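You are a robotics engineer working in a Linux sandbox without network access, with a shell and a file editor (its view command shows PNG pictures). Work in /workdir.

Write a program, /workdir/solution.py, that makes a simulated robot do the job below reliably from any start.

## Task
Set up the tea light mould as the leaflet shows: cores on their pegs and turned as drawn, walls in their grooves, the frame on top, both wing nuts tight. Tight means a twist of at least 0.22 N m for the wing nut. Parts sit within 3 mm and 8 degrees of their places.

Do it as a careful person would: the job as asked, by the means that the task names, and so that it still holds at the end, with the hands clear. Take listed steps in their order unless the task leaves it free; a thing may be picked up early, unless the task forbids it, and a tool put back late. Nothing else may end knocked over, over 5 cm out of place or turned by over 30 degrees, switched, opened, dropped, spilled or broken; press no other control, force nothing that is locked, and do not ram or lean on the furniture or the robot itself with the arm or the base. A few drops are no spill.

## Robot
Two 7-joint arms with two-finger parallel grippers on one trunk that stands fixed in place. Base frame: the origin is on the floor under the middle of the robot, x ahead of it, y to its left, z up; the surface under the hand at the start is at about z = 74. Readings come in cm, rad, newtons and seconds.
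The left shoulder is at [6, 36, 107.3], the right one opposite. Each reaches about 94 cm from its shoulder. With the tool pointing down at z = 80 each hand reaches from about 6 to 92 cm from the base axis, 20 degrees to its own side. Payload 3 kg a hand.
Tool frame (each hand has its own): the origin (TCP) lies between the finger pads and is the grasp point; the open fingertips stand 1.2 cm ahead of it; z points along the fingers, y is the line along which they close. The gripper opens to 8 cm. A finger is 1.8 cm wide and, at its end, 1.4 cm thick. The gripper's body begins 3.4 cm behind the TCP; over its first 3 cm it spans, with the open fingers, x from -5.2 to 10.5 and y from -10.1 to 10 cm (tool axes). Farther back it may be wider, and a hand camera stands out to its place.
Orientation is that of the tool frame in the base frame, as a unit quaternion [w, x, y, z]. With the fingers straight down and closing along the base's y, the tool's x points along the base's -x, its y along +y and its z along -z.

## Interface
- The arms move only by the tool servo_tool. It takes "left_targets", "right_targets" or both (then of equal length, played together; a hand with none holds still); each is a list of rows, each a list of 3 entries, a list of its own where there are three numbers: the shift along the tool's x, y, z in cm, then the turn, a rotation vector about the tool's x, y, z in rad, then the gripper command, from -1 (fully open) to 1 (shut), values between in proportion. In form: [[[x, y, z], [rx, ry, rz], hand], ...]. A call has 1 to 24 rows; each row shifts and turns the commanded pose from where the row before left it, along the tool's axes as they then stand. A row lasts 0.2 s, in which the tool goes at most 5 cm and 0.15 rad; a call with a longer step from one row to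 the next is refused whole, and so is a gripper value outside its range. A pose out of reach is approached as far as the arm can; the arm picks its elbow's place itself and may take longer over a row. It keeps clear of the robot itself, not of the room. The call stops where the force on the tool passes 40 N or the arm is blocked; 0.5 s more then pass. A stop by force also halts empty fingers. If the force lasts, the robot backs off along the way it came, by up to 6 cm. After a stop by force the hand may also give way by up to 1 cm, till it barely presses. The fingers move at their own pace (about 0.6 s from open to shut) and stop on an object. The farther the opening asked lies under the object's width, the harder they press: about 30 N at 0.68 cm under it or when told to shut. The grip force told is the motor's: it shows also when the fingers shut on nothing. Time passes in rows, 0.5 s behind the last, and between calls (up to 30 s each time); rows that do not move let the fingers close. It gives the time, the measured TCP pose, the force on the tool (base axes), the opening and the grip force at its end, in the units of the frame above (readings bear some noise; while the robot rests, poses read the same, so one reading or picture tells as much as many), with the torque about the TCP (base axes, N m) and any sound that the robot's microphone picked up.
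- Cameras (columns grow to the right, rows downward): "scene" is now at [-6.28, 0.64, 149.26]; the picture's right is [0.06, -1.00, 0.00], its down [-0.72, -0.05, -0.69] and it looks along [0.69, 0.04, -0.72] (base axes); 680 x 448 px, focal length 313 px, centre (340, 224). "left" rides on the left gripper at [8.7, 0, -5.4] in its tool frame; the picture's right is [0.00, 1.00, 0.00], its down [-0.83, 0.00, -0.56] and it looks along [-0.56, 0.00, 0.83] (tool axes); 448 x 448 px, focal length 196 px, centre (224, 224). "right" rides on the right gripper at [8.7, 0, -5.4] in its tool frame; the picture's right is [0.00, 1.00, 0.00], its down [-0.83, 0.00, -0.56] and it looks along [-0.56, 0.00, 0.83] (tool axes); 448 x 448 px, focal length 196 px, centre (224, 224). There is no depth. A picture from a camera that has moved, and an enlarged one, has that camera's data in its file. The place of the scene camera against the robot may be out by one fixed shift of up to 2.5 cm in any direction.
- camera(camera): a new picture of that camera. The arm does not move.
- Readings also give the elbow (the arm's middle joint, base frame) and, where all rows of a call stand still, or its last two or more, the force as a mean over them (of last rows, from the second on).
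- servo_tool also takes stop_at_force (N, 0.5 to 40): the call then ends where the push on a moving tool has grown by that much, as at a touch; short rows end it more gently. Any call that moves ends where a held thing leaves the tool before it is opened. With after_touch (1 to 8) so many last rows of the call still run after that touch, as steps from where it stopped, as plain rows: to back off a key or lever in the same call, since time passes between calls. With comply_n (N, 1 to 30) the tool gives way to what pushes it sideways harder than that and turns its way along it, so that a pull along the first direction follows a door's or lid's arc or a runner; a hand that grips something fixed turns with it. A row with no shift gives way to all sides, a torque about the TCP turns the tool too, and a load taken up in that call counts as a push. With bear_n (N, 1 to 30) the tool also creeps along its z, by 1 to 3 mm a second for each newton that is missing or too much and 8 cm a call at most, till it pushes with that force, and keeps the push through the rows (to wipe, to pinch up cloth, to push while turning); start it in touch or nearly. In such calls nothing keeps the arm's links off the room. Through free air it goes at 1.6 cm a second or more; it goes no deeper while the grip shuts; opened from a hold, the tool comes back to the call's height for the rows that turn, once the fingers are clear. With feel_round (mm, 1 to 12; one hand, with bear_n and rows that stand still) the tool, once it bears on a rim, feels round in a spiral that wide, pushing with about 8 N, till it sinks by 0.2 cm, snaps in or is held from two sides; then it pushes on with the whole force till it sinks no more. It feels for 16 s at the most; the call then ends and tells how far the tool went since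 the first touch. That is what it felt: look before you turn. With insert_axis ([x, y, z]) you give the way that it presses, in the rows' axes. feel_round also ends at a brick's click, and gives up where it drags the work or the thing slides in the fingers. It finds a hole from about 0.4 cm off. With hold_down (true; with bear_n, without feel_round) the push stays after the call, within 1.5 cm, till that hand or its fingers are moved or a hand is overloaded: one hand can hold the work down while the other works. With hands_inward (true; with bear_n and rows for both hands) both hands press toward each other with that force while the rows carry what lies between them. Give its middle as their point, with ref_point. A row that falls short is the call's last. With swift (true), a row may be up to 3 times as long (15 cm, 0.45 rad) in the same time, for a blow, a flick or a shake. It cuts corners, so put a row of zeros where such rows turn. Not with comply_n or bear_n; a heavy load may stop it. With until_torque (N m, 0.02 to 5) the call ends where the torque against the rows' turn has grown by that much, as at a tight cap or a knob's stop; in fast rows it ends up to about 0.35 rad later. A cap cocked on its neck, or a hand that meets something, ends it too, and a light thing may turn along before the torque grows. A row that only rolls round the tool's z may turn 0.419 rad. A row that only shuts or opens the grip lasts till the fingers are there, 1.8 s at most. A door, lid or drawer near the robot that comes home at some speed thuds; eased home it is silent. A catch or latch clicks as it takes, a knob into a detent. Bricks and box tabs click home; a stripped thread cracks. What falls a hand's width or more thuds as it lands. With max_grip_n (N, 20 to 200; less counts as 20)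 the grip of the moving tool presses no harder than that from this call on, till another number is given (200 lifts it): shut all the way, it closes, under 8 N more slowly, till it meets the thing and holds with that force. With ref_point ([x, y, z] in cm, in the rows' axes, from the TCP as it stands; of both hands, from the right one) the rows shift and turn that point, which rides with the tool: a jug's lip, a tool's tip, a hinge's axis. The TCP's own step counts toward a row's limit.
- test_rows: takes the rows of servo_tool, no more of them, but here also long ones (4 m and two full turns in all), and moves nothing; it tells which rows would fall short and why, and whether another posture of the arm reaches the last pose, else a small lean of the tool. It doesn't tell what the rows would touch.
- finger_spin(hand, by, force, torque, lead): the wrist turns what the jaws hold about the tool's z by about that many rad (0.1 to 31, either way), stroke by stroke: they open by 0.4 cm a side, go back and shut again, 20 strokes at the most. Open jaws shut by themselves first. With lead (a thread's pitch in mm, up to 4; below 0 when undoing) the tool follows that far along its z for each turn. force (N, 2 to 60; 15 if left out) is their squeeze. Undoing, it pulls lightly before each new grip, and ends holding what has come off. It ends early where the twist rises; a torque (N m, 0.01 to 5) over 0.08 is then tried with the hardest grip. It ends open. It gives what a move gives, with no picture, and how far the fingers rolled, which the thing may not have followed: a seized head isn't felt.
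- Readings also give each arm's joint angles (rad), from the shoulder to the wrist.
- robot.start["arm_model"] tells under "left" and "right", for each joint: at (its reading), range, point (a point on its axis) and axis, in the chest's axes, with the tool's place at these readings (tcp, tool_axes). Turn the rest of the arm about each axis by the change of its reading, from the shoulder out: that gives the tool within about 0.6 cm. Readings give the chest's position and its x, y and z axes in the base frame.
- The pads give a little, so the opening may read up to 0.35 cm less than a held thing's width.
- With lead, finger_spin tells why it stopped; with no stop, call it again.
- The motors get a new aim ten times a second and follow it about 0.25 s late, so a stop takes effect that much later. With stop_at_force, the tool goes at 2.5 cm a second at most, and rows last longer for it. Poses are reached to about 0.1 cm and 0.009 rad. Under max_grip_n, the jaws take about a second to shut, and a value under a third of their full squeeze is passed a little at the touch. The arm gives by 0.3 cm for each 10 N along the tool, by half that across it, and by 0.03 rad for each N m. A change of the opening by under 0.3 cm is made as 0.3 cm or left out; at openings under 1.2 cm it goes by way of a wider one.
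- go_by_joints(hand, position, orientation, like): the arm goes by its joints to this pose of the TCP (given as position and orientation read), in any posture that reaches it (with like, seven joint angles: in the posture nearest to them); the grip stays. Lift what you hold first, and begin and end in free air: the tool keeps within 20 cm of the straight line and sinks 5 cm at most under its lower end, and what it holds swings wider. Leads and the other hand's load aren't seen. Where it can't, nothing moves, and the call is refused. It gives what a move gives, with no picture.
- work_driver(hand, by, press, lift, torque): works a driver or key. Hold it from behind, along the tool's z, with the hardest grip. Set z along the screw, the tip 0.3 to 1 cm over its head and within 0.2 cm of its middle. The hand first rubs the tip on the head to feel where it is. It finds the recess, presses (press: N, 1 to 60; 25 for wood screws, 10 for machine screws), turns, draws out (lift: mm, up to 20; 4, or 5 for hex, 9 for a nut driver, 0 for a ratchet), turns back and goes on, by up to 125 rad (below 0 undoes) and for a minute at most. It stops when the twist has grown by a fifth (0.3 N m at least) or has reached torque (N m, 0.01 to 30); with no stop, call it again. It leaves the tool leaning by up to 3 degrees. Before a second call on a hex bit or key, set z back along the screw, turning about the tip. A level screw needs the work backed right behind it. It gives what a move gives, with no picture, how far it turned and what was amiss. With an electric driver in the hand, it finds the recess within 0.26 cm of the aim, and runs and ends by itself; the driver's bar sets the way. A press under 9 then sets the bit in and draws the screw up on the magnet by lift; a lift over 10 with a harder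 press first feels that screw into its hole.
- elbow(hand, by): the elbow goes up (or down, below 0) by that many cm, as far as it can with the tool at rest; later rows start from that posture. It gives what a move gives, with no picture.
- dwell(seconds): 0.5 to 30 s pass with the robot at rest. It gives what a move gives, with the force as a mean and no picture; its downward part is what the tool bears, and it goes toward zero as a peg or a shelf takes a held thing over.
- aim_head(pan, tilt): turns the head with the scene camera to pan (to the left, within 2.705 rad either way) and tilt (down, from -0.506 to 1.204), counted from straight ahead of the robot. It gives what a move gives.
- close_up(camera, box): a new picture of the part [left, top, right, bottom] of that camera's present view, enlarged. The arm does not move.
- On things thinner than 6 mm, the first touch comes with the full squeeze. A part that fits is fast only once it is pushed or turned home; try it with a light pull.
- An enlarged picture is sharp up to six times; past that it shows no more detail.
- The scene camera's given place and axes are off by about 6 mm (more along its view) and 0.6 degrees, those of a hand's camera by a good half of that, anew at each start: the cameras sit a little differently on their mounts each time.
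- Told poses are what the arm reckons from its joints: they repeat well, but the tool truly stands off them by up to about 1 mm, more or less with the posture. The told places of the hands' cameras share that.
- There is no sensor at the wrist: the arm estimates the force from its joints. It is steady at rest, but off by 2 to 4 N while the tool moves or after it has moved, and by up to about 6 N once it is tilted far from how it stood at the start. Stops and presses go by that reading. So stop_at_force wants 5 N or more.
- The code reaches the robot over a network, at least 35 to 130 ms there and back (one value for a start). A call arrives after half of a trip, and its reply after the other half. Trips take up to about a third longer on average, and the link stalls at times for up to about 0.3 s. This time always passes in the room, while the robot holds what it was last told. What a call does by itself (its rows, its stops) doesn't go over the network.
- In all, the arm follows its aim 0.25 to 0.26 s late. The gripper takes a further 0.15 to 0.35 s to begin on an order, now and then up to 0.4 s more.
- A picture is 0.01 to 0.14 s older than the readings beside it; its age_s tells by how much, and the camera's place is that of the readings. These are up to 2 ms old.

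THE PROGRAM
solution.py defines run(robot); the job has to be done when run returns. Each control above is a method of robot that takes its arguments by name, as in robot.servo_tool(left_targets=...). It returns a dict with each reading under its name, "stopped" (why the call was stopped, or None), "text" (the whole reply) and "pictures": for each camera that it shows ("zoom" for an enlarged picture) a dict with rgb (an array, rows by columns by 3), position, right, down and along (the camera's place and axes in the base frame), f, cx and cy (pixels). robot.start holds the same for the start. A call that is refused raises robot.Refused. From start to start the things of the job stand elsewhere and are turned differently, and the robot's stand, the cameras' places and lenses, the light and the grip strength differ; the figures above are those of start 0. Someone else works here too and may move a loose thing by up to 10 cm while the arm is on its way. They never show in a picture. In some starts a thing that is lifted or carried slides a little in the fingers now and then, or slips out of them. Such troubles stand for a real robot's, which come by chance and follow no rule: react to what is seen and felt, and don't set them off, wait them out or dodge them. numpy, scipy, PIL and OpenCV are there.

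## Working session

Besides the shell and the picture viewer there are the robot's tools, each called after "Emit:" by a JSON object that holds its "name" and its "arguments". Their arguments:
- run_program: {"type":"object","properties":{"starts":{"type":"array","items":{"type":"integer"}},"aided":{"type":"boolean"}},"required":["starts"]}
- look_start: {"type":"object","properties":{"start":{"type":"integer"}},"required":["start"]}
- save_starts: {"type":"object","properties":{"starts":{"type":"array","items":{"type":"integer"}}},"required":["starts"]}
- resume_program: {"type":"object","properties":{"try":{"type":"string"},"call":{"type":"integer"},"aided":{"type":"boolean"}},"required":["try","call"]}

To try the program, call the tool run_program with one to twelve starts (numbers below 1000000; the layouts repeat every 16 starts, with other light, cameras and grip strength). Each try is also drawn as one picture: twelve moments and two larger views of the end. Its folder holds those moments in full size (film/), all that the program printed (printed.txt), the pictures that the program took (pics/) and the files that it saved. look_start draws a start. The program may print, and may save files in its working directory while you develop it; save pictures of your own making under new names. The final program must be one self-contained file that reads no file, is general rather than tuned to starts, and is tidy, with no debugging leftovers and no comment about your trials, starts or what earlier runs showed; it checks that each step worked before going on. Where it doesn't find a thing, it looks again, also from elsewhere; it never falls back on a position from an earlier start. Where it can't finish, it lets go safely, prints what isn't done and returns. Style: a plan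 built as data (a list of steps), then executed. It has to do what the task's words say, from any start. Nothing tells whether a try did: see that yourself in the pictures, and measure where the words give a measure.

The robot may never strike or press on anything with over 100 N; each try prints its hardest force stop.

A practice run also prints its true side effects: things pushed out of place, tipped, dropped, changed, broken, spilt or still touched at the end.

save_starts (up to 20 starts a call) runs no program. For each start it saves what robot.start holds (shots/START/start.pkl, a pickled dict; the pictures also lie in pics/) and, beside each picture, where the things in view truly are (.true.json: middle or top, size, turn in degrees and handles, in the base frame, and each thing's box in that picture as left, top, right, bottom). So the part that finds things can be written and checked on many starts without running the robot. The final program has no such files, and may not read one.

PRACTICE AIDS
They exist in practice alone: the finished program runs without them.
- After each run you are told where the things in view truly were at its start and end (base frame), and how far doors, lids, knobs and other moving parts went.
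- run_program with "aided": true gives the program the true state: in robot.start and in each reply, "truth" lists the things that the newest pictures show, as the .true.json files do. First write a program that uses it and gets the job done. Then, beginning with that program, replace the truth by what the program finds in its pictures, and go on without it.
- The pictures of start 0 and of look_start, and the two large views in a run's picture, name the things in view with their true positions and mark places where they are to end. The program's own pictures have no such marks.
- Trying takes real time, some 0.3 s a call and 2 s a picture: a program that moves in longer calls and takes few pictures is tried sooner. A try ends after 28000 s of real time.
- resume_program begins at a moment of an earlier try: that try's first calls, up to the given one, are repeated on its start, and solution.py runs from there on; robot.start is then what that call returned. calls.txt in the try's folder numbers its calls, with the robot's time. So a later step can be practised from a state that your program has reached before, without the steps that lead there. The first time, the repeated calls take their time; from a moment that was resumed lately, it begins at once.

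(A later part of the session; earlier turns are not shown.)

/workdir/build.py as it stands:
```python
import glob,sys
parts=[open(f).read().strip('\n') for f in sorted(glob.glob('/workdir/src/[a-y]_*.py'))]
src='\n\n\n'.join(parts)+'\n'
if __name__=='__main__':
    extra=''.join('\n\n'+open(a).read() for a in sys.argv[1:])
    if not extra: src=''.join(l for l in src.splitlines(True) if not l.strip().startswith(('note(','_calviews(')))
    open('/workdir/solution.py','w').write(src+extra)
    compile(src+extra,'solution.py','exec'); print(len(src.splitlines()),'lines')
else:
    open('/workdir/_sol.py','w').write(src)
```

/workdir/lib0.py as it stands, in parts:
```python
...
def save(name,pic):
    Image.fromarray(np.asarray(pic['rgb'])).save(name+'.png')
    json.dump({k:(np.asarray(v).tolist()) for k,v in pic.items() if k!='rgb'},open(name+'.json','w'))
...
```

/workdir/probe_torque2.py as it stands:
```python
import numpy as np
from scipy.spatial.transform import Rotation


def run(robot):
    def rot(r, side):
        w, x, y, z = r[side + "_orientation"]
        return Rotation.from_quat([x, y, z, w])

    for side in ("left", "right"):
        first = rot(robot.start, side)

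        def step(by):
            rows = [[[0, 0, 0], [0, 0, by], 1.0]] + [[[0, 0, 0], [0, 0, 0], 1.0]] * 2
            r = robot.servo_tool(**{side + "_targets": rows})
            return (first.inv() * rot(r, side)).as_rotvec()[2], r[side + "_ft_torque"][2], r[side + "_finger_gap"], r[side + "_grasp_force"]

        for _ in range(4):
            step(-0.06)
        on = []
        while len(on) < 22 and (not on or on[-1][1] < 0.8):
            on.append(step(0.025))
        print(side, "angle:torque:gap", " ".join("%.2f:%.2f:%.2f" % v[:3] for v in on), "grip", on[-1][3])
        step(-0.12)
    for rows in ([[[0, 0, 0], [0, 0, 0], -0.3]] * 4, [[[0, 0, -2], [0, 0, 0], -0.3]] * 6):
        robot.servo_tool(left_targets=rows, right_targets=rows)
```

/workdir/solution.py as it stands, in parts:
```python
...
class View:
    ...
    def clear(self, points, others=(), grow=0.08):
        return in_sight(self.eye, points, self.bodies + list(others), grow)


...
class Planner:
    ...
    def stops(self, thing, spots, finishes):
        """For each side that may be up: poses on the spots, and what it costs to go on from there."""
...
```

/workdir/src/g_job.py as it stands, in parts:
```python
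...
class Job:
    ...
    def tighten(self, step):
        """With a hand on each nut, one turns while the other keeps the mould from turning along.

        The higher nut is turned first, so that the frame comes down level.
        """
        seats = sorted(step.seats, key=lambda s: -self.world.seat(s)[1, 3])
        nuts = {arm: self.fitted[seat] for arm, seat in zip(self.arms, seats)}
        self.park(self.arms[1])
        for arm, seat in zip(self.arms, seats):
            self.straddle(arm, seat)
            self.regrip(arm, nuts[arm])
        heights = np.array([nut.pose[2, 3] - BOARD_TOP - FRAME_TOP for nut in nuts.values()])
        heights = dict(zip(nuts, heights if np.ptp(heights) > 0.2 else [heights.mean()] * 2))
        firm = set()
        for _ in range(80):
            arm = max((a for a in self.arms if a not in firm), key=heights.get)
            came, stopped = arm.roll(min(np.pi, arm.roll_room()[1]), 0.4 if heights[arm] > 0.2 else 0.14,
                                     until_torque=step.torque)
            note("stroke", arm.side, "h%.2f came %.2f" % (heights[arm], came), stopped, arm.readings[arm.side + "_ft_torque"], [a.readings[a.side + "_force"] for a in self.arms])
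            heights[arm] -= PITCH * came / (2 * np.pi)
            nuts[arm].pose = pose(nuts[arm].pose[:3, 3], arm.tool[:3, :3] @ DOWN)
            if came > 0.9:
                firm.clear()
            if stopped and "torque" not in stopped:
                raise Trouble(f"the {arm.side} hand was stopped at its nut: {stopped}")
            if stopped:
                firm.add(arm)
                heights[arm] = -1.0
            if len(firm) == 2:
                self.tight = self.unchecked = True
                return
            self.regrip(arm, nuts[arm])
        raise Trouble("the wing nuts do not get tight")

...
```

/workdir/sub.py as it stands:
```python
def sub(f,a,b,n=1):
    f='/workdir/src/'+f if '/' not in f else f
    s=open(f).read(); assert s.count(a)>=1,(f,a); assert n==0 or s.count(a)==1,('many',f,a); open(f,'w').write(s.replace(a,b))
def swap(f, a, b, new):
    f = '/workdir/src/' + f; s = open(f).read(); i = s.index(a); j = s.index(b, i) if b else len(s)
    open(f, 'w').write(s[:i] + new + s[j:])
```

Emit:
{"name": "resume_program", "arguments": {"try": "046_start409", "call": 1022}}

```text
start 409: the program ran to its end; ended at 1774 s after 47 calls; force stops 0; side effects: none; picture: runs/048_start409/film.png
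truly, at the start (base frame, cm): mould base middle [60.4, 8.0, 78.8], turned 63.0 degrees; star core middle [32.1, -9.5, 75.4], turned -87.0 degrees; heart core middle [37.7, 31.3, 76.1], turned -77.0 degrees; hexagon core middle [42.8, -30.0, 76.1], turned -78.0 degrees; grooved wall middle [43.3, 38.4, 77.0], turned 1.0 degrees; grooved wall middle [55.1, -21.6, 77.0], turned -13.0 degrees; cross wall middle [62.3, 40.8, 76.8], turned 177.0 degrees; cross wall middle [58.5, 34.0, 76.8], turned -117.0 degrees; cross wall middle [56.8, -31.1, 76.8], turned 60.0 degrees; cross wall middle [67.5, -8.5, 76.8], turned -88.0 degrees; clamp frame middle [39.9, 7.4, 75.3], turned -90.0 degrees; wing nut middle [45.3, 45.5, 75.5], turned -128.0 degrees; wing nut middle [48.0, -12.6, 75.5], turned -108.0 degrees; mould leaflet middle [83.8, 16.3, 87.3], turned -92.0 degrees; work board middle [51.7, 7.3, 74.4], turned -90.0 degrees
truly, at the end (base frame, cm): mould base middle [60.4, 7.9, 78.8], turned 63.0 degrees; star core middle [57.5, 2.7, 77.7], turned 63.0 degrees; heart core middle [60.4, 8.0, 77.7], turned 63.0 degrees; hexagon core middle [63.1, 13.3, 77.7], turned -117.0 degrees; grooved wall middle [63.2, 6.5, 78.1], turned 63.0 degrees; grooved wall middle [57.6, 9.3, 78.1], turned -117.0 degrees; cross wall middle [56.3, -0.1, 78.4], turned -117.0 degrees; cross wall middle [59.0, 5.2, 78.4], turned 64.0 degrees; cross wall middle [64.4, 16.0, 78.4], turned 63.0 degrees; cross wall middle [61.7, 10.6, 78.4], turned -117.0 degrees; clamp frame middle [60.3, 7.9, 80.9], turned -117.0 degrees; wing nut middle [54.9, -2.7, 82.4], turned -146.0 degrees; wing nut middle [65.8, 18.5, 82.4], turned -118.0 degrees; mould leaflet middle [83.8, 16.3, 87.3], turned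 -92.0 degrees; work board middle [51.8, 7.3, 74.4], turned -90.0 degrees
left angle:torque:gap -0.21:0.03:1.32 -0.18:-0.08:1.31 -0.17:0.00:1.31 -0.14:0.07:1.30 -0.11:0.04:1.30 -0.09:0.11:1.30 -0.07:0.10:1.30 -0.04:0.19:1.31 -0.02:0.41:1.31 0.00:0.55:1.32 0.02:0.56:1.34 0.04:0.71:1.34 0.07:0.81:1.37 grip 37.0
right angle:torque:gap -0.21:0.00:1.34 -0.19:0.02:1.34 -0.16:-0.04:1.34 -0.14:-0.13:1.33 -0.11:-0.02:1.33 -0.09:0.05:1.33 -0.07:0.23:1.33 -0.04:0.07:1.33 -0.02:0.39:1.33 0.00:0.30:1.34 0.03:0.37:1.34 0.05:0.49:1.37 0.07:0.46:1.38 0.09:0.44:1.39 0.12:0.43:1.39 0.14:0.51:1.40 0.17:0.41:1.40 0.19:0.39:1.40 0.22:0.51:1.40 0.24:0.53:1.42 0.27:0.49:1.42 0.29:0.52:1.42 grip 35.6
```

```bash
cd /workdir; cp solution.py probe_torque2.py; cp final_v2.py solution.py; md5sum solution.py; for r in runs/043_start304 runs/043_start311 runs/043_start316; do grep stroke $r/log.txt | tail -6 | cut -c1-60; echo; done
```

```text
efb9d8b05506f7b8144c56e93f77e39e  solution.py
1854 stroke left h0.10 came 3.15 None [-0.29, 0.07, -0.08] [
1882 stroke right h0.05 came 3.15 None [0.4, 0.12, -0.07] [[
1907 stroke left h0.05 came 3.15 None [-0.33, 0.32, -0.03] [
1942 stroke right h-0.00 came 2.74 stopped in row 22 (right 
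1977 stroke left h-0.00 came 2.24 stopped in row 17 (left ha
2002 stroke right h-1.00 came 0.20 stopped in row 3 (right h

1919 stroke left h0.11 came 3.15 None [0.25, -0.05, 0.2] [[-
1947 stroke right h0.07 came 3.14 None [-0.17, 0.03, -0.08] 
1975 stroke left h0.06 came 3.15 None [0.0, 0.04, 0.3] [[0.1
2007 stroke right h0.02 came 1.74 stopped in row 14 (right h
2045 stroke left h0.01 came 1.88 stopped in row 15 (left han
2064 stroke right h-1.00 came 0.55 stopped in row 6 (right h

1950 stroke left h0.15 came 3.15 None [-0.16, 0.15, 0.03] [[
1980 stroke right h0.12 came 3.14 None [0.07, 0.0, 0.08] [[1
2011 stroke left h0.10 came 3.14 None [-0.24, 0.22, 0.13] [[
2050 stroke right h0.07 came 2.60 stopped in row 20 (right h
2088 stroke left h0.05 came 1.82 stopped in row 14 (left han
2117 stroke right h-1.00 came 0.52 stopped in row 5 (right h
```

```bash
cd /workdir; for s in 401 413 404; do echo == $s; grep -n " camera" runs/046_start$s/calls.txt | awk '{printf "%s(%s) ", $1, $2}'; echo; ls runs/046_start$s/pics | grep -c png; done; ls runs/046_start413/pics | grep png | tr '\n' ' ' | cut -c1-2500
```

```text
== 401
3:3(3.0) 8:8(5.9) 11:11(7.9) 16:16(12.3) 19:19(14.2) 79:79(133.2) 82:82(135.3) 87:87(140.7) 90:90(143.3) 372:372(613.6) 375:375(615.6) 380:380(620.6) 383:383(623.3) 
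221
== 413
3:3(4.2) 8:8(8.3) 11:11(11.0) 16:16(14.8) 19:19(16.8) 306:306(490.1) 309:309(492.9) 314:314(498.6) 317:317(501.3) 755:755(1128.3) 758:758(1130.3) 763:763(1135.2) 766:766(1137.1) 
231
== 404
3:3(3.2) 8:8(7.2) 11:11(9.9) 16:16(15.4) 19:19(17.4) 594:594(914.9) 597:597(916.8) 602:602(922.2) 605:605(924.9) 624:624(967.8) 627:627(969.8) 632:632(975.5) 635:635(978.2) 
204
000_left.png 000_right.png 000_scene.png 003_scene.png 008_left.png 012_left.png 017_right.png 021_right.png 028_zoom.png 029_zoom.png 034_zoom.png 035_zoom.png 040_zoom.png 041_zoom.png 051_zoom.png 052_zoom.png 056_zoom.png 057_zoom.png 063_zoom.png 064_zoom.png 068_zoom.png 069_zoom.png 074_zoom.png 075_zoom.png 079_zoom.png 080_zoom.png 084_zoom.png 085_zoom.png 089_zoom.png 093_zoom.png 096_zoom.png 103_zoom.png 1081_zoom.png 1084_zoom.png 114_zoom.png 123_zoom.png 132_zoom.png 136_zoom.png 141_zoom.png 147_zoom.png 151_zoom.png 152_zoom.png 155_zoom.png 156_zoom.png 166_zoom.png 170_zoom.png 173_zoom.png 177_zoom.png 181_zoom.png 188_zoom.png 193_zoom.png 194_zoom.png 197_zoom.png 198_zoom.png 208_zoom.png 214_zoom.png 217_zoom.png 220_zoom.png 223_zoom.png 230_zoom.png 239_zoom.png 249_zoom.png 250_zoom.png 253_zoom.png 254_zoom.png 264_zoom.png 267_zoom.png 272_zoom.png 277_zoom.png 283_zoom.png 287_zoom.png 294_zoom.png 298_zoom.png 304_zoom.png 310_zoom.png 314_zoom.png 315_zoom.png 318_zoom.png 319_zoom.png 328_zoom.png 332_zoom.png 335_zoom.png 340_zoom.png 343_left.png 346_left.png 351_right.png 354_right.png 358_zoom.png 362_zoom.png 365_zoom.png 369_zoom.png 372_zoom.png 375_zoom.png 379_zoom.png 383_zoom.png 386_zoom.png 392_zoom.png 396_zoom.png 404_zoom.png 408_zoom.png 411_zoom.png 414_zoom.png 419_zoom.png 426_zoom.png 430_zoom.png 431_zoom.png 434_zoom.png 435_zoom.png 443_zoom.png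 447_zoom.png 451_zoom.png 454_zoom.png 457_zoom.png 463_zoom.png 467_zoom.png 468_zoom.png 471_zoom.png 472_zoom.png 481_zoom.png 484_zoom.png 487_zoom.png 490_zoom.png 496_zoom.png 500_zoom.png 503_zoom.png 506_zoom.png 513_zoom.png 517_zoom.png 523_zoom.png 527_zoom.png 530_zoom.png 537_zoom.png 541_zoom.png 542_zoom.png 545_zoom.png 546_zoom.png 555_zoom.png 558_zoom.png 561_zoom.png 564_zoom.png 572_zoom.png 578_zoom.png 584_zoom.png 585_zoom.png 588_zoom.png 589_zoom.png 599_zoom.png 602_zoom.png 605_zoom.png 608_zoom.png 614_zoom.png 620_zoom.png 626_zoom.png 627_zoom.png 630_zoom.png 631_zoom.png 640_zoom.png 643_zoom.png 648_zoom.png 653_zoom.png 656_zoom.png 663_zoom.png 666_zoom.png 667_zoom.png 670_zoom.png 671_zoom.png 680_zoom.png 683_zoom.png 687_zoom.png 691_zoom.png 695_zoom.png 702_zoom.png 705_zoom.png 706_zoom.png 709_zoom.png 710_zoom.png 718_zoom.png 721_zoom.png 725_zoom.png 729_zoom.png 736_zoom.png 740_zoom.png 744_zoom.png 747_zoom.png 750_zoom.png 756_zoom.png 759_zoom.png 770_zoom.png 773_zoom.png 782_zoom.png 788_zoom.png 791_zoom
```

```bash
cd /workdir; cat > /tmp/m.py <<'E'
import glob,re,sys
from PIL import Image, ImageDraw
def strip(run, wide_index, before, after):
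    fs=sorted(glob.glob(f'runs/{run}/pics/*.png'), key=lambda f:int(re.findall(r'(\d+)_[a-z]+\.png',f)[0]))
    wide=[i for i,f in enumerate(fs) if i>2 and f.endswith('_left.png')][::2]
    i=wide[wide_index]
    return fs[i-before:i]+fs[i+4:i+4+after]
rows=[strip('046_start401',2,6,6),strip('046_start413',1,6,6),strip('046_start404',1,3,3)]
fs=sum(rows,[]); S=300; W=6
im=Image.new('RGB',(S*W,S*((len(fs)+W-1)//W)))
for k,f in enumerate(fs):
    t=Image.open(f).convert('RGB').resize((S,S)); ImageDraw.Draw(t).text((4,4),f[14:17]+' '+f.split('/')[-1],fill=(255,0,0)); im.paste(t,(k%W*S,k//W*S))
im.save('/tmp/a.png')
E
python3 /tmp/m.py
```

```text
(no output)
```

View /tmp/a.png

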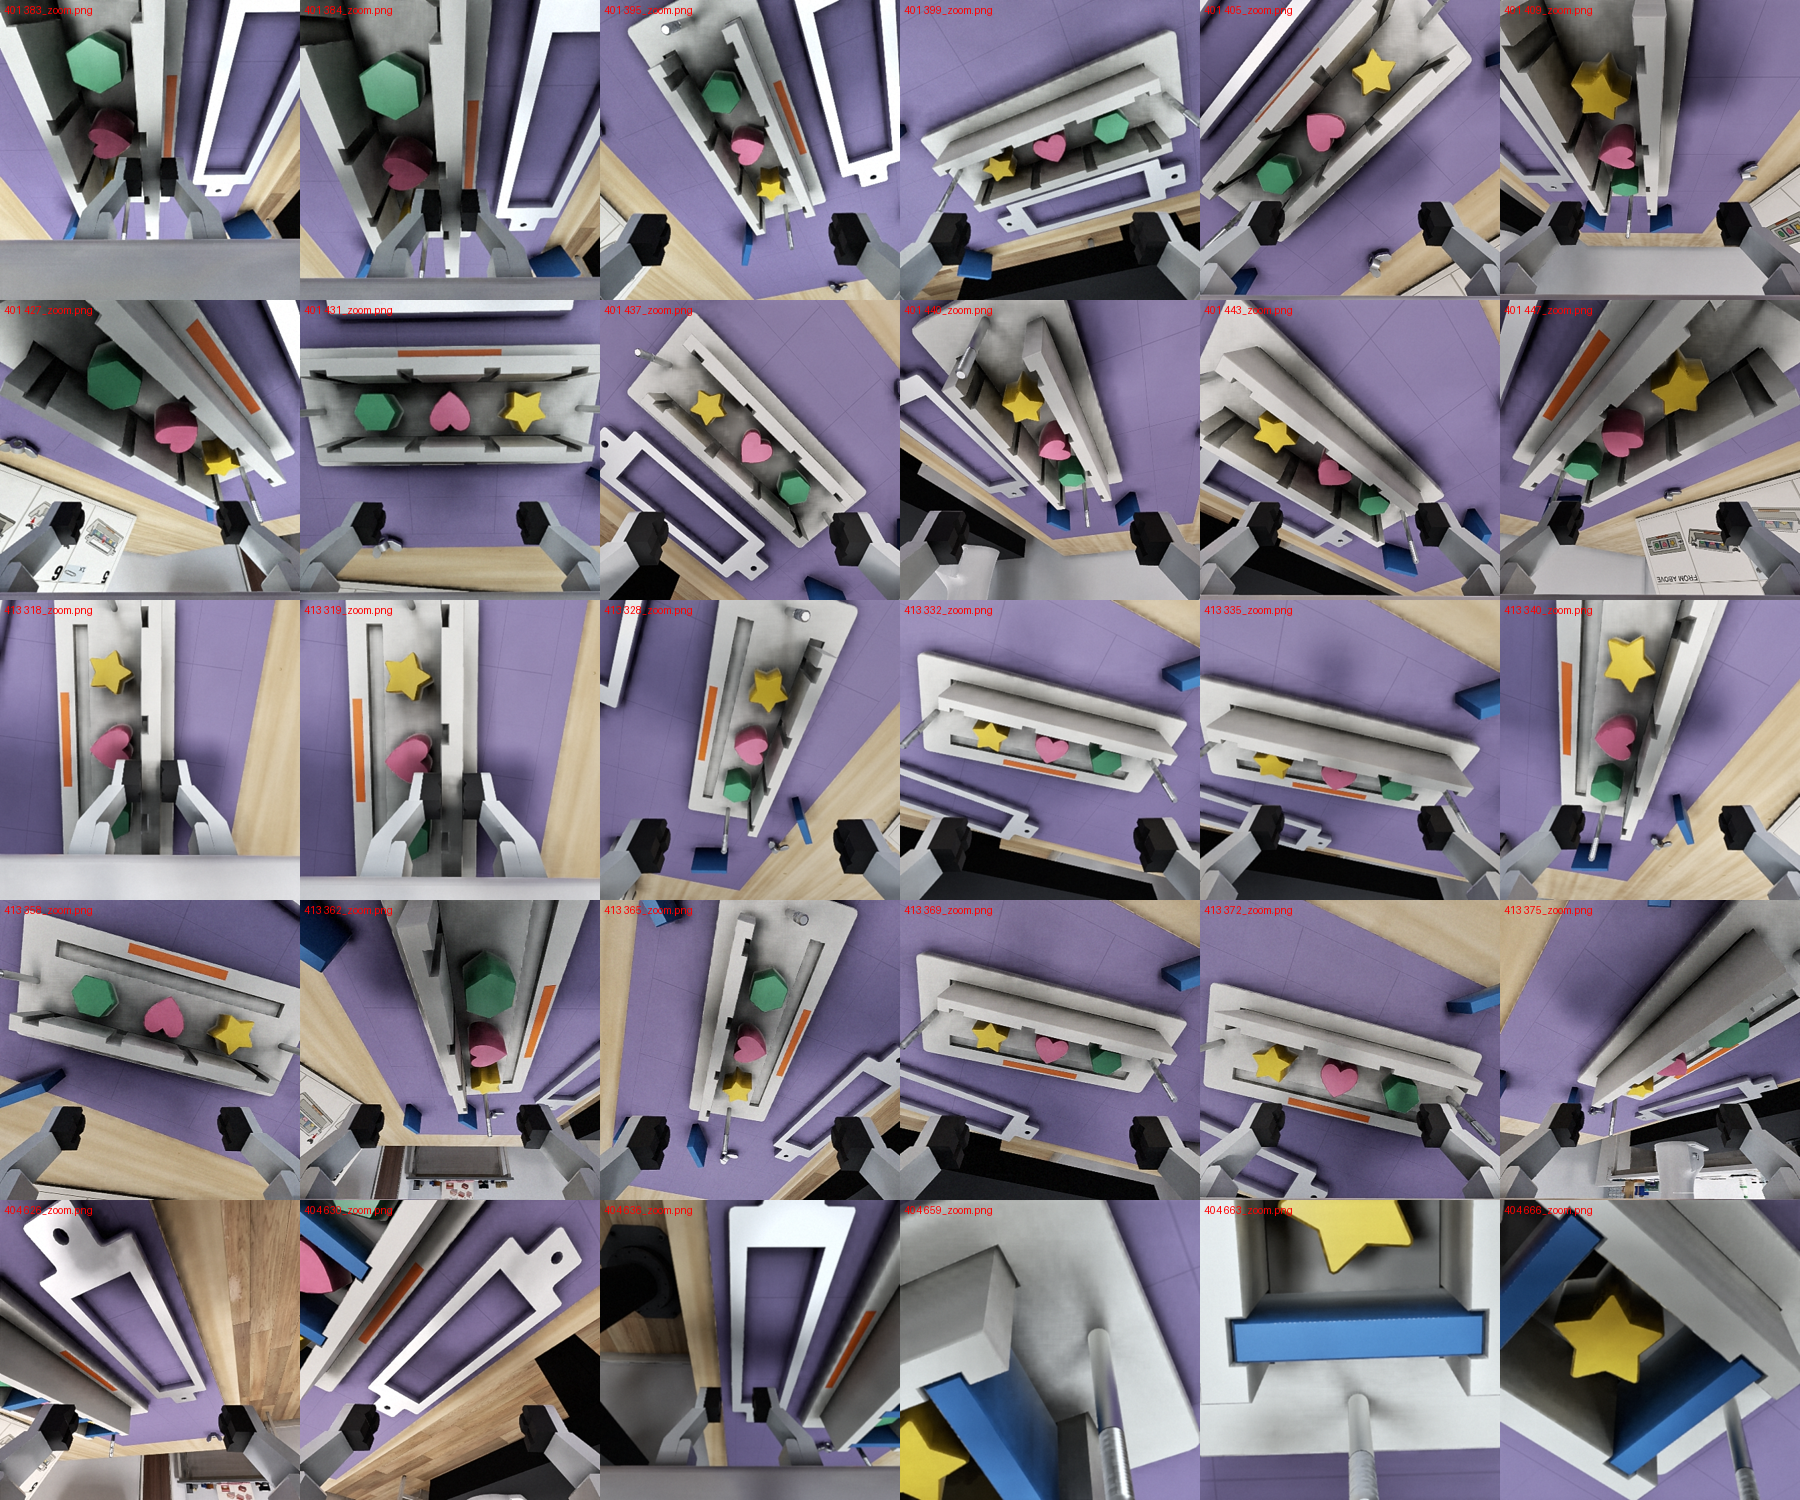

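```bash
cd /workdir; cat > /tmp/e.py <<'E'
from sub import sub
sub('g_job.py', """        The higher nut is turned first, so that the frame comes down level.
""", """        The higher nut is turned first, so that the frame comes down level. The torque's reading is
        rough, so a nut counts as tight only once it has stopped the hand twice running.
""")
sub('g_job.py', """        firm = set()
        for _ in range(80):
            arm = max((a for a in self.arms if a not in firm), key=heights.get)
""", """        stops = dict.fromkeys(self.arms, 0)
        for _ in range(80):
            arm = min(self.arms, key=lambda a: (stops[a], -heights[a]))
""")
sub('g_job.py', """                firm.clear()
""", """                stops = {a: 0 if a is arm else min(count, 1) for a, count in stops.items()}
""")
sub('g_job.py', """                firm.add(arm)
                heights[arm] = -1.0
            if len(firm) == 2:
""", """                stops[arm], heights[arm] = stops[arm] + 1, 0.0
            if min(stops.values()) >= 2:
""")
E
PYTHONPATH=. python3 /tmp/e.py; python3 build.py; diff final_v2.py solution.py; python3 -c "exec(open('solution.py').read()); print('ok')"; cp solution.py final_v3.py; md5sum solution.py
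```

```text
2562 lines
2286c2286,2287
<         The higher nut is turned first, so that the frame comes down level.
---
>         The higher nut is turned first, so that the frame comes down level. The torque's reading is
>         rough, so a nut counts as tight only once it has stopped the hand twice running.
2296c2297
<         firm = set()
---
>         stops = dict.fromkeys(self.arms, 0)
2298c2299
<             arm = max((a for a in self.arms if a not in firm), key=heights.get)
---
>             arm = min(self.arms, key=lambda a: (stops[a], -heights[a]))
2304c2305
<                 firm.clear()
---
>                 stops = {a: 0 if a is arm else min(count, 1) for a, count in stops.items()}
2308,2310c2309,2310
<                 firm.add(arm)
<                 heights[arm] = -1.0
<             if len(firm) == 2:
---
>                 stops[arm], heights[arm] = stops[arm] + 1, 0.0
>             if min(stops.values()) >= 2:
ok
89a711e253af3d0c1cb3ffae14d9ff83  solution.py
```

Emit:
{"name": "run_program", "arguments": {"starts": [514,518,522,524,512,515,517,520,521,523,525,526]}}

```text
start 514: the program ran to its end; ended at 1490 s after 936 calls; force stops 0; side effects: none; picture: runs/049_start514/film.png
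truly, at the start (base frame, cm): mould base middle [51.6, 0.8, 78.8], turned -89.0 degrees; star core middle [38.9, -34.3, 76.1], turned 137.0 degrees; heart core middle [56.4, 40.6, 76.1], turned 89.0 degrees; hexagon core middle [45.3, -36.9, 76.1], turned 8.0 degrees; grooved wall middle [64.5, 15.3, 77.0], turned -55.0 degrees; grooved wall middle [59.0, -40.1, 77.0], turned 105.0 degrees; cross wall middle [30.8, 20.8, 74.5], turned -157.0 degrees; cross wall middle [61.6, 35.6, 76.8], turned -150.0 degrees; cross wall middle [61.8, -20.5, 76.8], turned 144.0 degrees; cross wall middle [66.5, -10.6, 76.8], turned 144.0 degrees; clamp frame middle [39.8, 0.6, 75.3], turned -89.0 degrees; wing nut middle [44.5, 25.0, 75.5], turned -64.0 degrees; wing nut middle [50.1, -41.8, 74.6], turned -44.0 degrees; work board middle [51.6, 0.8, 74.4], turned -89.0 degrees; mould leaflet middle [84.5, -10.5, 87.3], turned -85.0 degrees
truly, at the end (base frame, cm): mould base middle [51.4, 0.4, 78.8], turned -90.0 degrees; star core middle [51.6, 6.5, 77.7], turned -90.0 degrees; heart core middle [51.4, 0.4, 77.7], turned -90.0 degrees; hexagon core middle [51.4, -5.5, 77.7], turned -90.0 degrees; grooved wall middle [54.5, 0.5, 78.1], turned 90.0 degrees; grooved wall middle [48.3, 0.5, 78.1], turned -90.0 degrees; cross wall middle [51.4, -8.5, 78.4], turned 90.0 degrees; cross wall middle [51.4, 9.5, 78.4], turned 90.0 degrees; cross wall middle [51.4, -2.5, 78.4], turned 90.0 degrees; cross wall middle [51.4, 3.5, 78.4], turned 90.0 degrees; clamp frame middle [51.4, 0.4, 80.9], turned -90.0 degrees; wing nut middle [51.5, 12.3, 82.4], turned 30.0 degrees; wing nut middle [51.4, -11.5, 82.4], turned -146.0 degrees
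Trouble: the right arm fell short.
Trouble: the right arm fell short.
Trouble: the right arm fell short.
Trouble: the right arm fell short.
The mould is set up.

start 518: the program ran to its end; ended at 1742 s after 1088 calls; force stops 1, the hardest at 40 N; side effects: none; picture: runs/049_start518/film.png
truly, at the start (base frame, cm): mould base middle [48.3, 3.3, 78.8], turned -89.0 degrees; star core middle [63.9, 1.6, 76.1], turned -6.0 degrees; heart core middle [57.8, 25.8, 76.1], turned -61.0 degrees; hexagon core middle [27.3, -6.9, 75.3], turned 85.0 degrees; grooved wall middle [49.8, 34.9, 77.0], turned 1.0 degrees; grooved wall middle [55.9, -27.1, 77.0], turned 172.0 degrees; cross wall middle [46.4, 40.5, 76.8], turned 109.0 degrees; cross wall middle [34.7, 38.1, 76.8], turned -48.0 degrees; cross wall middle [38.4, -31.2, 76.8], turned -69.0 degrees; cross wall middle [28.8, -14.2, 74.5], turned 6.0 degrees; clamp frame middle [36.5, 3.1, 75.3], turned -89.0 degrees; wing nut middle [61.1, 19.6, 75.5], turned -102.0 degrees; wing nut middle [59.8, 10.7, 75.5], turned 125.0 degrees; work board middle [48.3, 3.3, 74.4], turned -89.0 degrees; mould leaflet middle [78.9, 1.9, 87.3], turned -90.0 degrees
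truly, at the end (base frame, cm): mould base middle [48.4, 3.5, 78.8], turned -90.0 degrees; star core middle [48.5, 9.5, 77.7], turned -90.0 degrees; heart core middle [48.5, 3.5, 77.7], turned -89.0 degrees; hexagon core middle [48.5, -2.5, 77.7], turned -90.0 degrees; grooved wall middle [45.3, 3.4, 78.1], turned -89.0 degrees; grooved wall middle [51.5, 3.5, 78.1], turned 90.0 degrees; cross wall middle [48.5, 6.5, 78.4], turned 91.0 degrees; cross wall middle [48.4, 12.5, 78.4], turned 90.0 degrees; cross wall middle [48.5, 0.5, 78.4], turned 90.0 degrees; cross wall middle [48.6, -5.5, 78.4], turned 90.0 degrees; clamp frame middle [48.4, 3.5, 80.9], turned -89.0 degrees; wing nut middle [48.5, -8.4, 82.4], turned 22.0 degrees; wing nut middle [48.3, 15.4, 82.4], turned -178.0 degrees
Trouble: the grooved wall slipped out of the fingers.
Trouble: the wing nut is not where it was.
Trouble: the wing nut is not where it was.
Trouble: the wing nut slipped out of the fingers.
Trouble: the wing nut slipped out of the fingers.
The mould is set up.

start 522: the program ran to its end; ended at 1979 s after 1190 calls; force stops 1, the hardest at 40 N; side effects: none; picture: runs/049_start522/film.png
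truly, at the start (base frame, cm): mould base middle [65.8, 17.2, 78.8], turned 113.0 degrees; star core middle [51.5, -6.7, 76.1], turned 166.0 degrees; heart core middle [42.6, 38.5, 76.1], turned 46.0 degrees; hexagon core middle [57.4, -17.9, 76.1], turned 85.0 degrees; grooved wall middle [57.2, 42.8, 77.0], turned 4.0 degrees; grooved wall middle [71.0, -24.0, 77.0], turned -120.0 degrees; cross wall middle [50.3, 50.0, 76.8], turned 124.0 degrees; cross wall middle [58.7, 49.4, 76.8], turned -146.0 degrees; cross wall middle [65.5, -3.4, 76.8], turned 178.0 degrees; cross wall middle [40.0, -19.5, 76.0], turned -10.0 degrees; clamp frame middle [43.6, 13.3, 75.3], turned -99.0 degrees; wing nut middle [42.0, 43.5, 75.5], turned -167.0 degrees; wing nut middle [58.0, -24.3, 75.5], turned 41.0 degrees; work board middle [57.3, 11.3, 74.4], turned -86.0 degrees; mould leaflet middle [92.1, 3.7, 87.3], turned -92.0 degrees
truly, at the end (base frame, cm): mould base middle [65.6, 17.3, 78.8], turned 111.0 degrees; star core middle [67.6, 11.6, 77.7], turned 111.0 degrees; heart core middle [65.5, 17.3, 77.7], turned 111.0 degrees; hexagon core middle [63.4, 22.8, 77.7], turned 112.0 degrees; grooved wall middle [62.7, 16.1, 78.1], turned -69.0 degrees; grooved wall middle [68.4, 18.4, 78.1], turned 111.0 degrees; cross wall middle [68.8, 8.9, 78.4], turned -68.0 degrees; cross wall middle [64.4, 20.1, 78.4], turned -68.0 degrees; cross wall middle [66.6, 14.5, 78.4], turned 112.0 degrees; cross wall middle [62.3, 25.7, 78.4], turned -68.0 degrees; clamp frame middle [65.6, 17.2, 80.9], turned -69.0 degrees; wing nut middle [69.9, 6.2, 82.4], turned 167.0 degrees; wing nut middle [61.2, 28.4, 82.4], turned 172.0 degrees
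Trouble: the grooved wall slipped out of the fingers.
Trouble: the wing nut slipped out of the fingers.
The mould is set up.

start 524: the program ran to its end; ended at 1248 s after 808 calls; force stops 0; side effects: none; picture: runs/049_start524/film.png
truly, at the start (base frame, cm): mould base middle [51.8, 10.8, 78.8], turned -86.0 degrees; star core middle [38.6, -13.1, 76.1], turned 5.0 degrees; heart core middle [49.0, 28.3, 76.1], turned 118.0 degrees; hexagon core middle [52.8, -31.3, 75.9], turned 43.0 degrees; grooved wall middle [44.5, 42.2, 77.0], turned -177.0 degrees; grooved wall middle [59.5, -9.7, 77.0], turned 17.0 degrees; cross wall middle [61.2, 37.1, 76.8], turned -46.0 degrees; cross wall middle [61.1, 52.0, 76.8], turned 132.0 degrees; cross wall middle [67.6, 10.2, 76.8], turned 160.0 degrees; cross wall middle [62.2, 2.7, 76.8], turned 63.0 degrees; clamp frame middle [40.0, 10.1, 75.3], turned -86.0 degrees; wing nut middle [35.0, 36.4, 75.5], turned 34.0 degrees; wing nut middle [63.5, -16.0, 75.5], turned -133.0 degrees; work board middle [51.8, 10.8, 74.4], turned -86.0 degrees; mould leaflet middle [87.2, 18.0, 87.3], turned -86.0 degrees
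truly, at the end (base frame, cm): mould base middle [51.7, 10.8, 78.8], turned -87.0 degrees; star core middle [51.6, 16.8, 77.7], turned -88.0 degrees; heart core middle [51.8, 10.8, 77.7], turned -87.0 degrees; hexagon core middle [52.0, 4.8, 77.7], turned 93.0 degrees; grooved wall middle [48.6, 10.6, 78.1], turned -87.0 degrees; grooved wall middle [54.9, 11.0, 78.1], turned 93.0 degrees; cross wall middle [51.4, 19.8, 78.4], turned 93.0 degrees; cross wall middle [52.1, 1.8, 78.4], turned 93.0 degrees; cross wall middle [51.9, 7.8, 78.4], turned 93.0 degrees; cross wall middle [51.6, 13.8, 78.4], turned 94.0 degrees; clamp frame middle [51.8, 10.7, 80.9], turned -87.0 degrees; wing nut middle [52.3, -1.1, 82.4], turned 124.0 degrees; wing nut middle [51.2, 22.6, 82.4], turned 139.0 degrees
The mould is set up.

start 512: the program ran to its end; ended at 2011 s after 1324 calls; force stops 0; side effects: none; picture: runs/049_start512/film.png
truly, at the start (base frame, cm): mould base middle [76.6, 14.8, 78.8], turned -89.0 degrees; star core middle [56.2, -14.4, 76.1], turned -103.0 degrees; heart core middle [65.1, 6.3, 76.1], turned 27.0 degrees; hexagon core middle [47.6, -16.0, 76.1], turned -161.0 degrees; grooved wall middle [72.4, 41.7, 77.0], turned 21.0 degrees; grooved wall middle [72.8, -30.7, 77.0], turned -60.0 degrees; cross wall middle [51.8, 5.0, 76.8], turned -179.0 degrees; cross wall middle [51.0, 45.6, 76.8], turned 55.0 degrees; cross wall middle [68.8, -0.5, 76.8], turned 19.0 degrees; cross wall middle [71.7, -6.7, 76.8], turned -91.0 degrees; clamp frame middle [55.7, 16.1, 75.3], turned -5.0 degrees; wing nut middle [45.7, 35.8, 75.5], turned -167.0 degrees; wing nut middle [60.6, -20.1, 75.5], turned 19.0 degrees; work board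 middle [63.3, 10.0, 74.4], turned -89.0 degrees; mould leaflet middle [98.4, 10.0, 87.3], turned -77.0 degrees
truly, at the end (base frame, cm): mould base middle [77.6, 15.2, 78.7], turned -87.0 degrees; star core middle [77.4, 21.2, 77.6], turned -87.0 degrees; heart core middle [77.6, 15.2, 77.6], turned -87.0 degrees; hexagon core middle [77.9, 9.2, 77.6], turned 94.0 degrees; grooved wall middle [80.7, 15.4, 77.9], turned 93.0 degrees; grooved wall middle [74.5, 15.0, 78.2], turned -87.0 degrees; cross wall middle [77.8, 12.2, 78.3], turned -86.0 degrees; cross wall middle [77.1, 24.2, 78.3], turned -86.0 degrees; cross wall middle [78.1, 6.2, 78.3], turned -86.0 degrees; cross wall middle [77.4, 18.2, 78.3], turned 94.0 degrees; clamp frame middle [77.7, 15.2, 80.8], turned 93.0 degrees; wing nut middle [77.0, 27.1, 82.9], turned -30.0 degrees; wing nut middle [78.4, 3.3, 82.9], turned -85.0 degrees
Trouble: no clear way for the right arm.
Trouble: no clear way for the right arm.
Trouble: no clear way for the right arm.
Trouble: no clear way for the right arm.
Trouble: no clear way for the right arm.
Trouble: no clear way for the right arm.
Trouble: no clear way for the right arm.
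Trouble: no clear way for the right arm.
Trouble: no clear way for the right arm.
Trouble: no clear way for the right arm.
Trouble: no clear way for the right arm.
Trouble: no clear way for the right arm.
Trouble: no clear way for the right arm.
Not done: both wing nuts tight.

start 515: the program ran to its end; ended at 1430 s after 890 calls; force stops 0; side effects: none; picture: runs/049_start515/film.png
truly, at the start (base frame, cm): mould base middle [54.8, 3.0, 78.8], turned -90.0 degrees; star core middle [65.2, -0.7, 76.1], turned -21.0 degrees; heart core middle [66.1, 20.1, 76.1], turned -89.0 degrees; hexagon core middle [42.6, -21.6, 76.1], turned 159.0 degrees; grooved wall middle [49.0, 41.9, 77.0], turned 144.0 degrees; grooved wall middle [56.5, -37.1, 77.0], turned 19.0 degrees; cross wall middle [61.0, 37.6, 76.8], turned -149.0 degrees; cross wall middle [58.1, 21.5, 76.8], turned 105.0 degrees; cross wall middle [49.6, -15.2, 76.8], turned -35.0 degrees; cross wall middle [70.0, -6.1, 76.8], turned -88.0 degrees; clamp frame middle [43.0, 2.9, 75.3], turned -90.0 degrees; wing nut middle [66.0, 29.6, 75.5], turned 1.0 degrees; wing nut middle [57.9, -17.5, 75.5], turned -121.0 degrees; work board middle [54.8, 3.0, 74.4], turned -90.0 degrees; mould leaflet middle [91.9, 9.4, 87.3], turned -100.0 degrees
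truly, at the end (base frame, cm): mould base middle [54.5, 2.6, 78.8], turned -91.0 degrees; star core middle [54.7, 8.6, 77.7], turned -91.0 degrees; heart core middle [54.5, 2.6, 77.7], turned -90.0 degrees; hexagon core middle [54.4, -3.4, 77.7], turned 89.0 degrees; grooved wall middle [57.6, 2.6, 78.1], turned 89.0 degrees; grooved wall middle [51.4, 2.6, 78.1], turned -91.0 degrees; cross wall middle [54.3, -6.4, 78.4], turned -90.0 degrees; cross wall middle [54.5, -0.4, 78.4], turned 90.0 degrees; cross wall middle [54.5, 5.6, 78.4], turned -90.0 degrees; cross wall middle [54.6, 11.6, 78.4], turned 90.0 degrees; clamp frame middle [54.5, 2.6, 80.9], turned -91.0 degrees; wing nut middle [54.3, -9.3, 82.4], turned 109.0 degrees; wing nut middle [54.7, 14.5, 82.4], turned 144.0 degrees
The mould is set up.

start 517: the program ran to its end; ended at 1341 s after 847 calls; force stops 0; side effects: none; picture: runs/049_start517/film.png
truly, at the start (base frame, cm): mould base middle [65.6, 0.0, 78.8], turned -90.0 degrees; star core middle [77.1, -7.8, 76.1], turned -111.0 degrees; heart core middle [74.6, 8.0, 76.1], turned 1.0 degrees; hexagon core middle [69.0, -37.9, 76.1], turned 145.0 degrees; grooved wall middle [66.0, 39.1, 77.0], turned -32.0 degrees; grooved wall middle [53.7, -31.9, 77.0], turned 87.0 degrees; cross wall middle [69.1, 21.9, 76.8], turned -108.0 degrees; cross wall middle [56.1, 21.0, 76.8], turned 119.0 degrees; cross wall middle [76.0, -19.9, 76.8], turned -46.0 degrees; cross wall middle [64.3, -27.7, 76.8], turned 27.0 degrees; clamp frame middle [53.8, 0.0, 75.3], turned -90.0 degrees; wing nut middle [48.6, 21.9, 75.5], turned -52.0 degrees; wing nut middle [69.5, -28.4, 75.5], turned -117.0 degrees; work board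 middle [65.6, 0.0, 74.4], turned -90.0 degrees
truly, at the end (base frame, cm): mould base middle [65.6, -0.1, 78.8], turned -90.0 degrees; star core middle [65.8, 5.9, 77.7], turned -90.0 degrees; heart core middle [65.6, -0.1, 77.7], turned -91.0 degrees; hexagon core middle [65.5, -6.0, 77.7], turned -90.0 degrees; grooved wall middle [62.5, 0.0, 78.1], turned -90.0 degrees; grooved wall middle [68.7, -0.1, 78.1], turned 90.0 degrees; cross wall middle [65.5, -9.0, 78.4], turned 90.0 degrees; cross wall middle [65.6, -3.0, 78.4], turned -90.0 degrees; cross wall middle [65.6, 2.9, 78.4], turned -90.0 degrees; cross wall middle [65.6, 8.9, 78.4], turned 90.0 degrees; clamp frame middle [65.6, 0.0, 80.9], turned -90.0 degrees; wing nut middle [65.6, 11.8, 82.4], turned 32.0 degrees; wing nut middle [65.5, -12.0, 82.4], turned 27.0 degrees
The mould is set up.

start 520: the program ran to its end; ended at 1398 s after 888 calls; force stops 0; side effects: none; picture: runs/049_start520/film.png
truly, at the start (base frame, cm): mould base middle [52.9, 4.3, 78.8], turned -93.0 degrees; star core middle [34.1, -11.8, 75.9], turned 153.0 degrees; heart core middle [51.8, 23.9, 76.1], turned -133.0 degrees; hexagon core middle [56.1, -33.6, 76.1], turned -129.0 degrees; grooved wall middle [63.5, 17.8, 77.0], turned -85.0 degrees; grooved wall middle [48.0, -27.9, 77.0], turned -79.0 degrees; cross wall middle [61.0, 31.0, 76.8], turned 71.0 degrees; cross wall middle [53.2, 41.9, 76.8], turned -151.0 degrees; cross wall middle [58.4, -16.7, 76.8], turned -14.0 degrees; cross wall middle [35.8, -21.6, 76.8], turned 24.0 degrees; clamp frame middle [41.1, 4.9, 75.3], turned -93.0 degrees; wing nut middle [39.2, 38.4, 75.5], turned -40.0 degrees; wing nut middle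 [67.1, -1.5, 75.5], turned -85.0 degrees; work board middle [52.9, 4.3, 74.4], turned -93.0 degrees; mould leaflet middle [85.2, -9.5, 87.3], turned -95.0 degrees
truly, at the end (base frame, cm): mould base middle [52.7, 4.4, 78.8], turned -94.0 degrees; star core middle [53.4, 10.4, 77.7], turned -94.0 degrees; heart core middle [52.8, 4.4, 77.7], turned -95.0 degrees; hexagon core middle [52.3, -1.6, 77.7], turned -94.0 degrees; grooved wall middle [49.7, 4.6, 78.1], turned -94.0 degrees; grooved wall middle [55.8, 4.2, 78.1], turned 86.0 degrees; cross wall middle [52.6, 1.4, 78.4], turned -94.0 degrees; cross wall middle [53.4, 13.4, 78.4], turned 86.0 degrees; cross wall middle [53.0, 7.4, 78.4], turned -94.0 degrees; cross wall middle [52.0, -4.6, 78.4], turned 86.0 degrees; clamp frame middle [52.7, 4.4, 80.9], turned -94.0 degrees; wing nut middle [51.9, -7.5, 82.4], turned -69.0 degrees; wing nut middle [53.6, 16.3, 82.4], turned 0.0 degrees
Trouble: the wing nut is not where it was.
The mould is set up.

start 521: the program ran to its end; ended at 1608 s after 989 calls; force stops 0; side effects: none; picture: runs/049_start521/film.png
truly, at the start (base frame, cm): mould base middle [60.4, 8.1, 78.8], turned 63.0 degrees; star core middle [32.1, -9.5, 75.4], turned -87.0 degrees; heart core middle [37.6, 31.3, 76.1], turned -77.0 degrees; hexagon core middle [42.8, -30.0, 76.1], turned -78.0 degrees; grooved wall middle [43.3, 38.4, 77.0], turned 1.0 degrees; grooved wall middle [55.1, -21.5, 77.0], turned -13.0 degrees; cross wall middle [62.3, 40.9, 76.8], turned 177.0 degrees; cross wall middle [58.5, 34.1, 76.8], turned -117.0 degrees; cross wall middle [56.8, -31.0, 76.8], turned 60.0 degrees; cross wall middle [67.5, -8.5, 76.8], turned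 -88.0 degrees; clamp frame middle [39.9, 7.4, 75.3], turned -90.0 degrees; wing nut middle [45.3, 45.6, 75.5], turned -128.0 degrees; wing nut middle [48.0, -12.6, 75.5], turned -108.0 degrees; work board middle [51.7, 7.4, 74.4], turned -90.0 degrees; mould leaflet middle [83.8, 16.3, 87.3], turned -92.0 degrees
truly, at the end (base frame, cm): mould base middle [60.2, 8.1, 78.8], turned 63.0 degrees; star core middle [57.4, 2.8, 77.7], turned 63.0 degrees; heart core middle [60.2, 8.1, 77.7], turned 63.0 degrees; hexagon core middle [63.0, 13.4, 77.7], turned 63.0 degrees; grooved wall middle [63.0, 6.7, 78.1], turned 63.0 degrees; grooved wall middle [57.5, 9.5, 78.1], turned -117.0 degrees; cross wall middle [56.1, 0.1, 78.4], turned 63.0 degrees; cross wall middle [61.6, 10.8, 78.4], turned 63.0 degrees; cross wall middle [64.3, 16.1, 78.4], turned 63.0 degrees; cross wall middle [58.8, 5.5, 78.4], turned -117.0 degrees; clamp frame middle [60.2, 8.1, 80.9], turned -117.0 degrees; wing nut middle [65.7, 18.7, 82.4], turned -29.0 degrees; wing nut middle [54.8, -2.5, 82.4], turned -35.0 degrees
Trouble: the cross wall slipped out of the fingers.
Trouble: the wing nut was not between the fingers as meant.
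The mould is set up.

start 523: the program ran to its end; ended at 1512 s after 911 calls; force stops 0; side effects: none; picture: runs/049_start523/film.png
truly, at the start (base frame, cm): mould base middle [69.0, -0.2, 78.8], turned -83.0 degrees; star core middle [54.8, -23.4, 76.1], turned -22.0 degrees; heart core middle [64.9, 22.8, 76.1], turned -108.0 degrees; hexagon core middle [79.4, -10.1, 76.1], turned 120.0 degrees; grooved wall middle [72.3, 36.8, 77.0], turned -43.0 degrees; grooved wall middle [64.2, -29.1, 77.0], turned -118.0 degrees; cross wall middle [51.6, 16.0, 76.8], turned -124.0 degrees; cross wall middle [77.8, 14.3, 76.8], turned -14.0 degrees; cross wall middle [81.8, 4.4, 76.8], turned 13.0 degrees; cross wall middle [84.5, -20.1, 76.8], turned -144.0 degrees; clamp frame middle [56.4, -3.1, 75.3], turned -88.0 degrees; wing nut middle [48.5, 22.4, 74.6], turned -173.0 degrees; wing nut middle [74.0, -33.5, 75.5], turned 154.0 degrees; work board middle [68.1, -2.8, 74.4], turned -88.0 degrees
truly, at the end (base frame, cm): mould base middle [68.9, -0.2, 78.8], turned -84.0 degrees; star core middle [68.4, 5.8, 77.7], turned -84.0 degrees; heart core middle [68.9, -0.2, 77.7], turned -84.0 degrees; hexagon core middle [69.5, -6.2, 77.7], turned 96.0 degrees; grooved wall middle [65.8, -0.6, 78.1], turned -84.0 degrees; grooved wall middle [72.0, 0.1, 78.1], turned 96.0 degrees; cross wall middle [69.2, -3.2, 78.4], turned -84.0 degrees; cross wall middle [68.5, 2.7, 78.4], turned 96.0 degrees; cross wall middle [69.9, -9.1, 78.4], turned 96.0 degrees; cross wall middle [67.9, 8.7, 78.4], turned -84.0 degrees; clamp frame middle [68.9, -0.2, 80.9], turned -84.0 degrees; wing nut middle [70.1, -12.0, 82.4], turned -62.0 degrees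; wing nut middle [67.6, 11.6, 82.4], turned 32.0 degrees
Trouble: the wing nut was not between the fingers as meant.
The mould is set up.

start 525: the program ran to its end; ended at 1768 s after 1074 calls; force stops 0; side effects: none; picture: runs/049_start525/film.png
truly, at the start (base frame, cm): mould base middle [53.7, -3.1, 78.8], turned -82.0 degrees; star core middle [50.7, -38.1, 76.1], turned 69.0 degrees; heart core middle [33.6, 29.2, 76.1], turned -10.0 degrees; hexagon core middle [63.2, -26.2, 76.1], turned 0.0 degrees; grooved wall middle [47.3, 36.6, 77.0], turned -32.0 degrees; grooved wall middle [43.9, -40.3, 77.0], turned -78.0 degrees; cross wall middle [64.3, 20.9, 76.8], turned 14.0 degrees; cross wall middle [53.8, 18.2, 76.8], turned -149.0 degrees; cross wall middle [65.7, -12.8, 76.8], turned 43.0 degrees; cross wall middle [56.8, -27.7, 76.8], turned -69.0 degrees; clamp frame middle [37.4, 5.2, 75.3], turned -97.0 degrees; wing nut middle [47.8, 21.8, 75.5], turned -115.0 degrees; wing nut middle [66.4, -21.6, 75.5], turned 176.0 degrees; work board middle [50.1, 0.2, 74.4], turned -90.0 degrees; mould leaflet middle [86.5, 9.2, 87.3], turned -77.0 degrees
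truly, at the end (base frame, cm): mould base middle [53.8, -3.3, 78.8], turned -83.0 degrees; star core middle [53.2, 2.7, 77.7], turned -83.0 degrees; heart core middle [53.8, -3.2, 77.7], turned -83.0 degrees; hexagon core middle [54.5, -9.2, 77.7], turned -83.0 degrees; grooved wall middle [56.9, -2.8, 78.1], turned 97.0 degrees; grooved wall middle [50.7, -3.7, 78.1], turned -83.0 degrees; cross wall middle [54.9, -12.2, 78.4], turned 98.0 degrees; cross wall middle [54.2, -6.2, 78.4], turned 97.0 degrees; cross wall middle [53.5, -0.3, 78.4], turned -83.0 degrees; cross wall middle [52.7, 5.7, 78.4], turned 97.0 degrees; clamp frame middle [53.8, -3.3, 80.9], turned -83.0 degrees; wing nut middle [55.2, -15.1, 82.4], turned 180.0 degrees; wing nut middle [52.4, 8.6, 82.4], turned 120.0 degrees
Trouble: the clamp frame slipped out of the fingers.
Trouble: the star core slipped out of the fingers.
Trouble: the grooved wall is not in its place.
The mould is set up.

start 526: the program ran to its end; ended at 1556 s after 959 calls; force stops 0; side effects: none; picture: runs/049_start526/film.png
truly, at the start (base frame, cm): mould base middle [47.3, -9.3, 78.8], turned 87.0 degrees; star core middle [57.1, 4.4, 76.1], turned 151.0 degrees; heart core middle [40.8, 23.2, 76.1], turned 96.0 degrees; hexagon core middle [57.7, -8.3, 76.1], turned 113.0 degrees; grooved wall middle [45.4, 42.1, 77.0], turned 33.0 degrees; grooved wall middle [56.2, -33.8, 77.0], turned -81.0 degrees; cross wall middle [57.3, 40.4, 76.8], turned 175.0 degrees; cross wall middle [60.5, 18.7, 76.8], turned 129.0 degrees; cross wall middle [45.6, -28.9, 76.8], turned 116.0 degrees; cross wall middle [38.8, -35.0, 76.8], turned -151.0 degrees; clamp frame middle [34.8, 3.9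, 75.3], turned -91.0 degrees; wing nut middle [59.3, 29.0, 75.5], turned 113.0 degrees; wing nut middle [64.3, -12.8, 74.7], turned -132.0 degrees; work board middle [46.6, 3.6, 74.4], turned -91.0 degrees; mould leaflet middle [79.0, 15.0, 87.3], turned -82.0 degrees
truly, at the end (base frame, cm): mould base middle [47.2, -9.4, 78.8], turned 86.0 degrees; star core middle [46.7, -15.3, 77.7], turned 86.0 degrees; heart core middle [47.2, -9.4, 77.7], turned 86.0 degrees; hexagon core middle [47.6, -3.4, 77.7], turned 86.0 degrees; grooved wall middle [50.3, -9.5, 78.1], turned 86.0 degrees; grooved wall middle [44.1, -9.2, 78.1], turned -94.0 degrees; cross wall middle [46.7, -18.3, 78.4], turned -93.0 degrees; cross wall middle [47.1, -12.4, 78.4], turned -93.0 degrees; cross wall middle [47.5, -6.4, 78.4], turned 87.0 degrees; cross wall middle [47.8, -0.4, 78.4], turned 87.0 degrees; clamp frame middle [47.2, -9.4, 80.9], turned -94.0 degrees; wing nut middle [46.5, -21.3, 82.4], turned -179.0 degrees; wing nut middle [48.0, 2.5, 82.4], turned 90.0 degrees
Trouble: the wing nut slipped out of the fingers.
The mould is set up.
```

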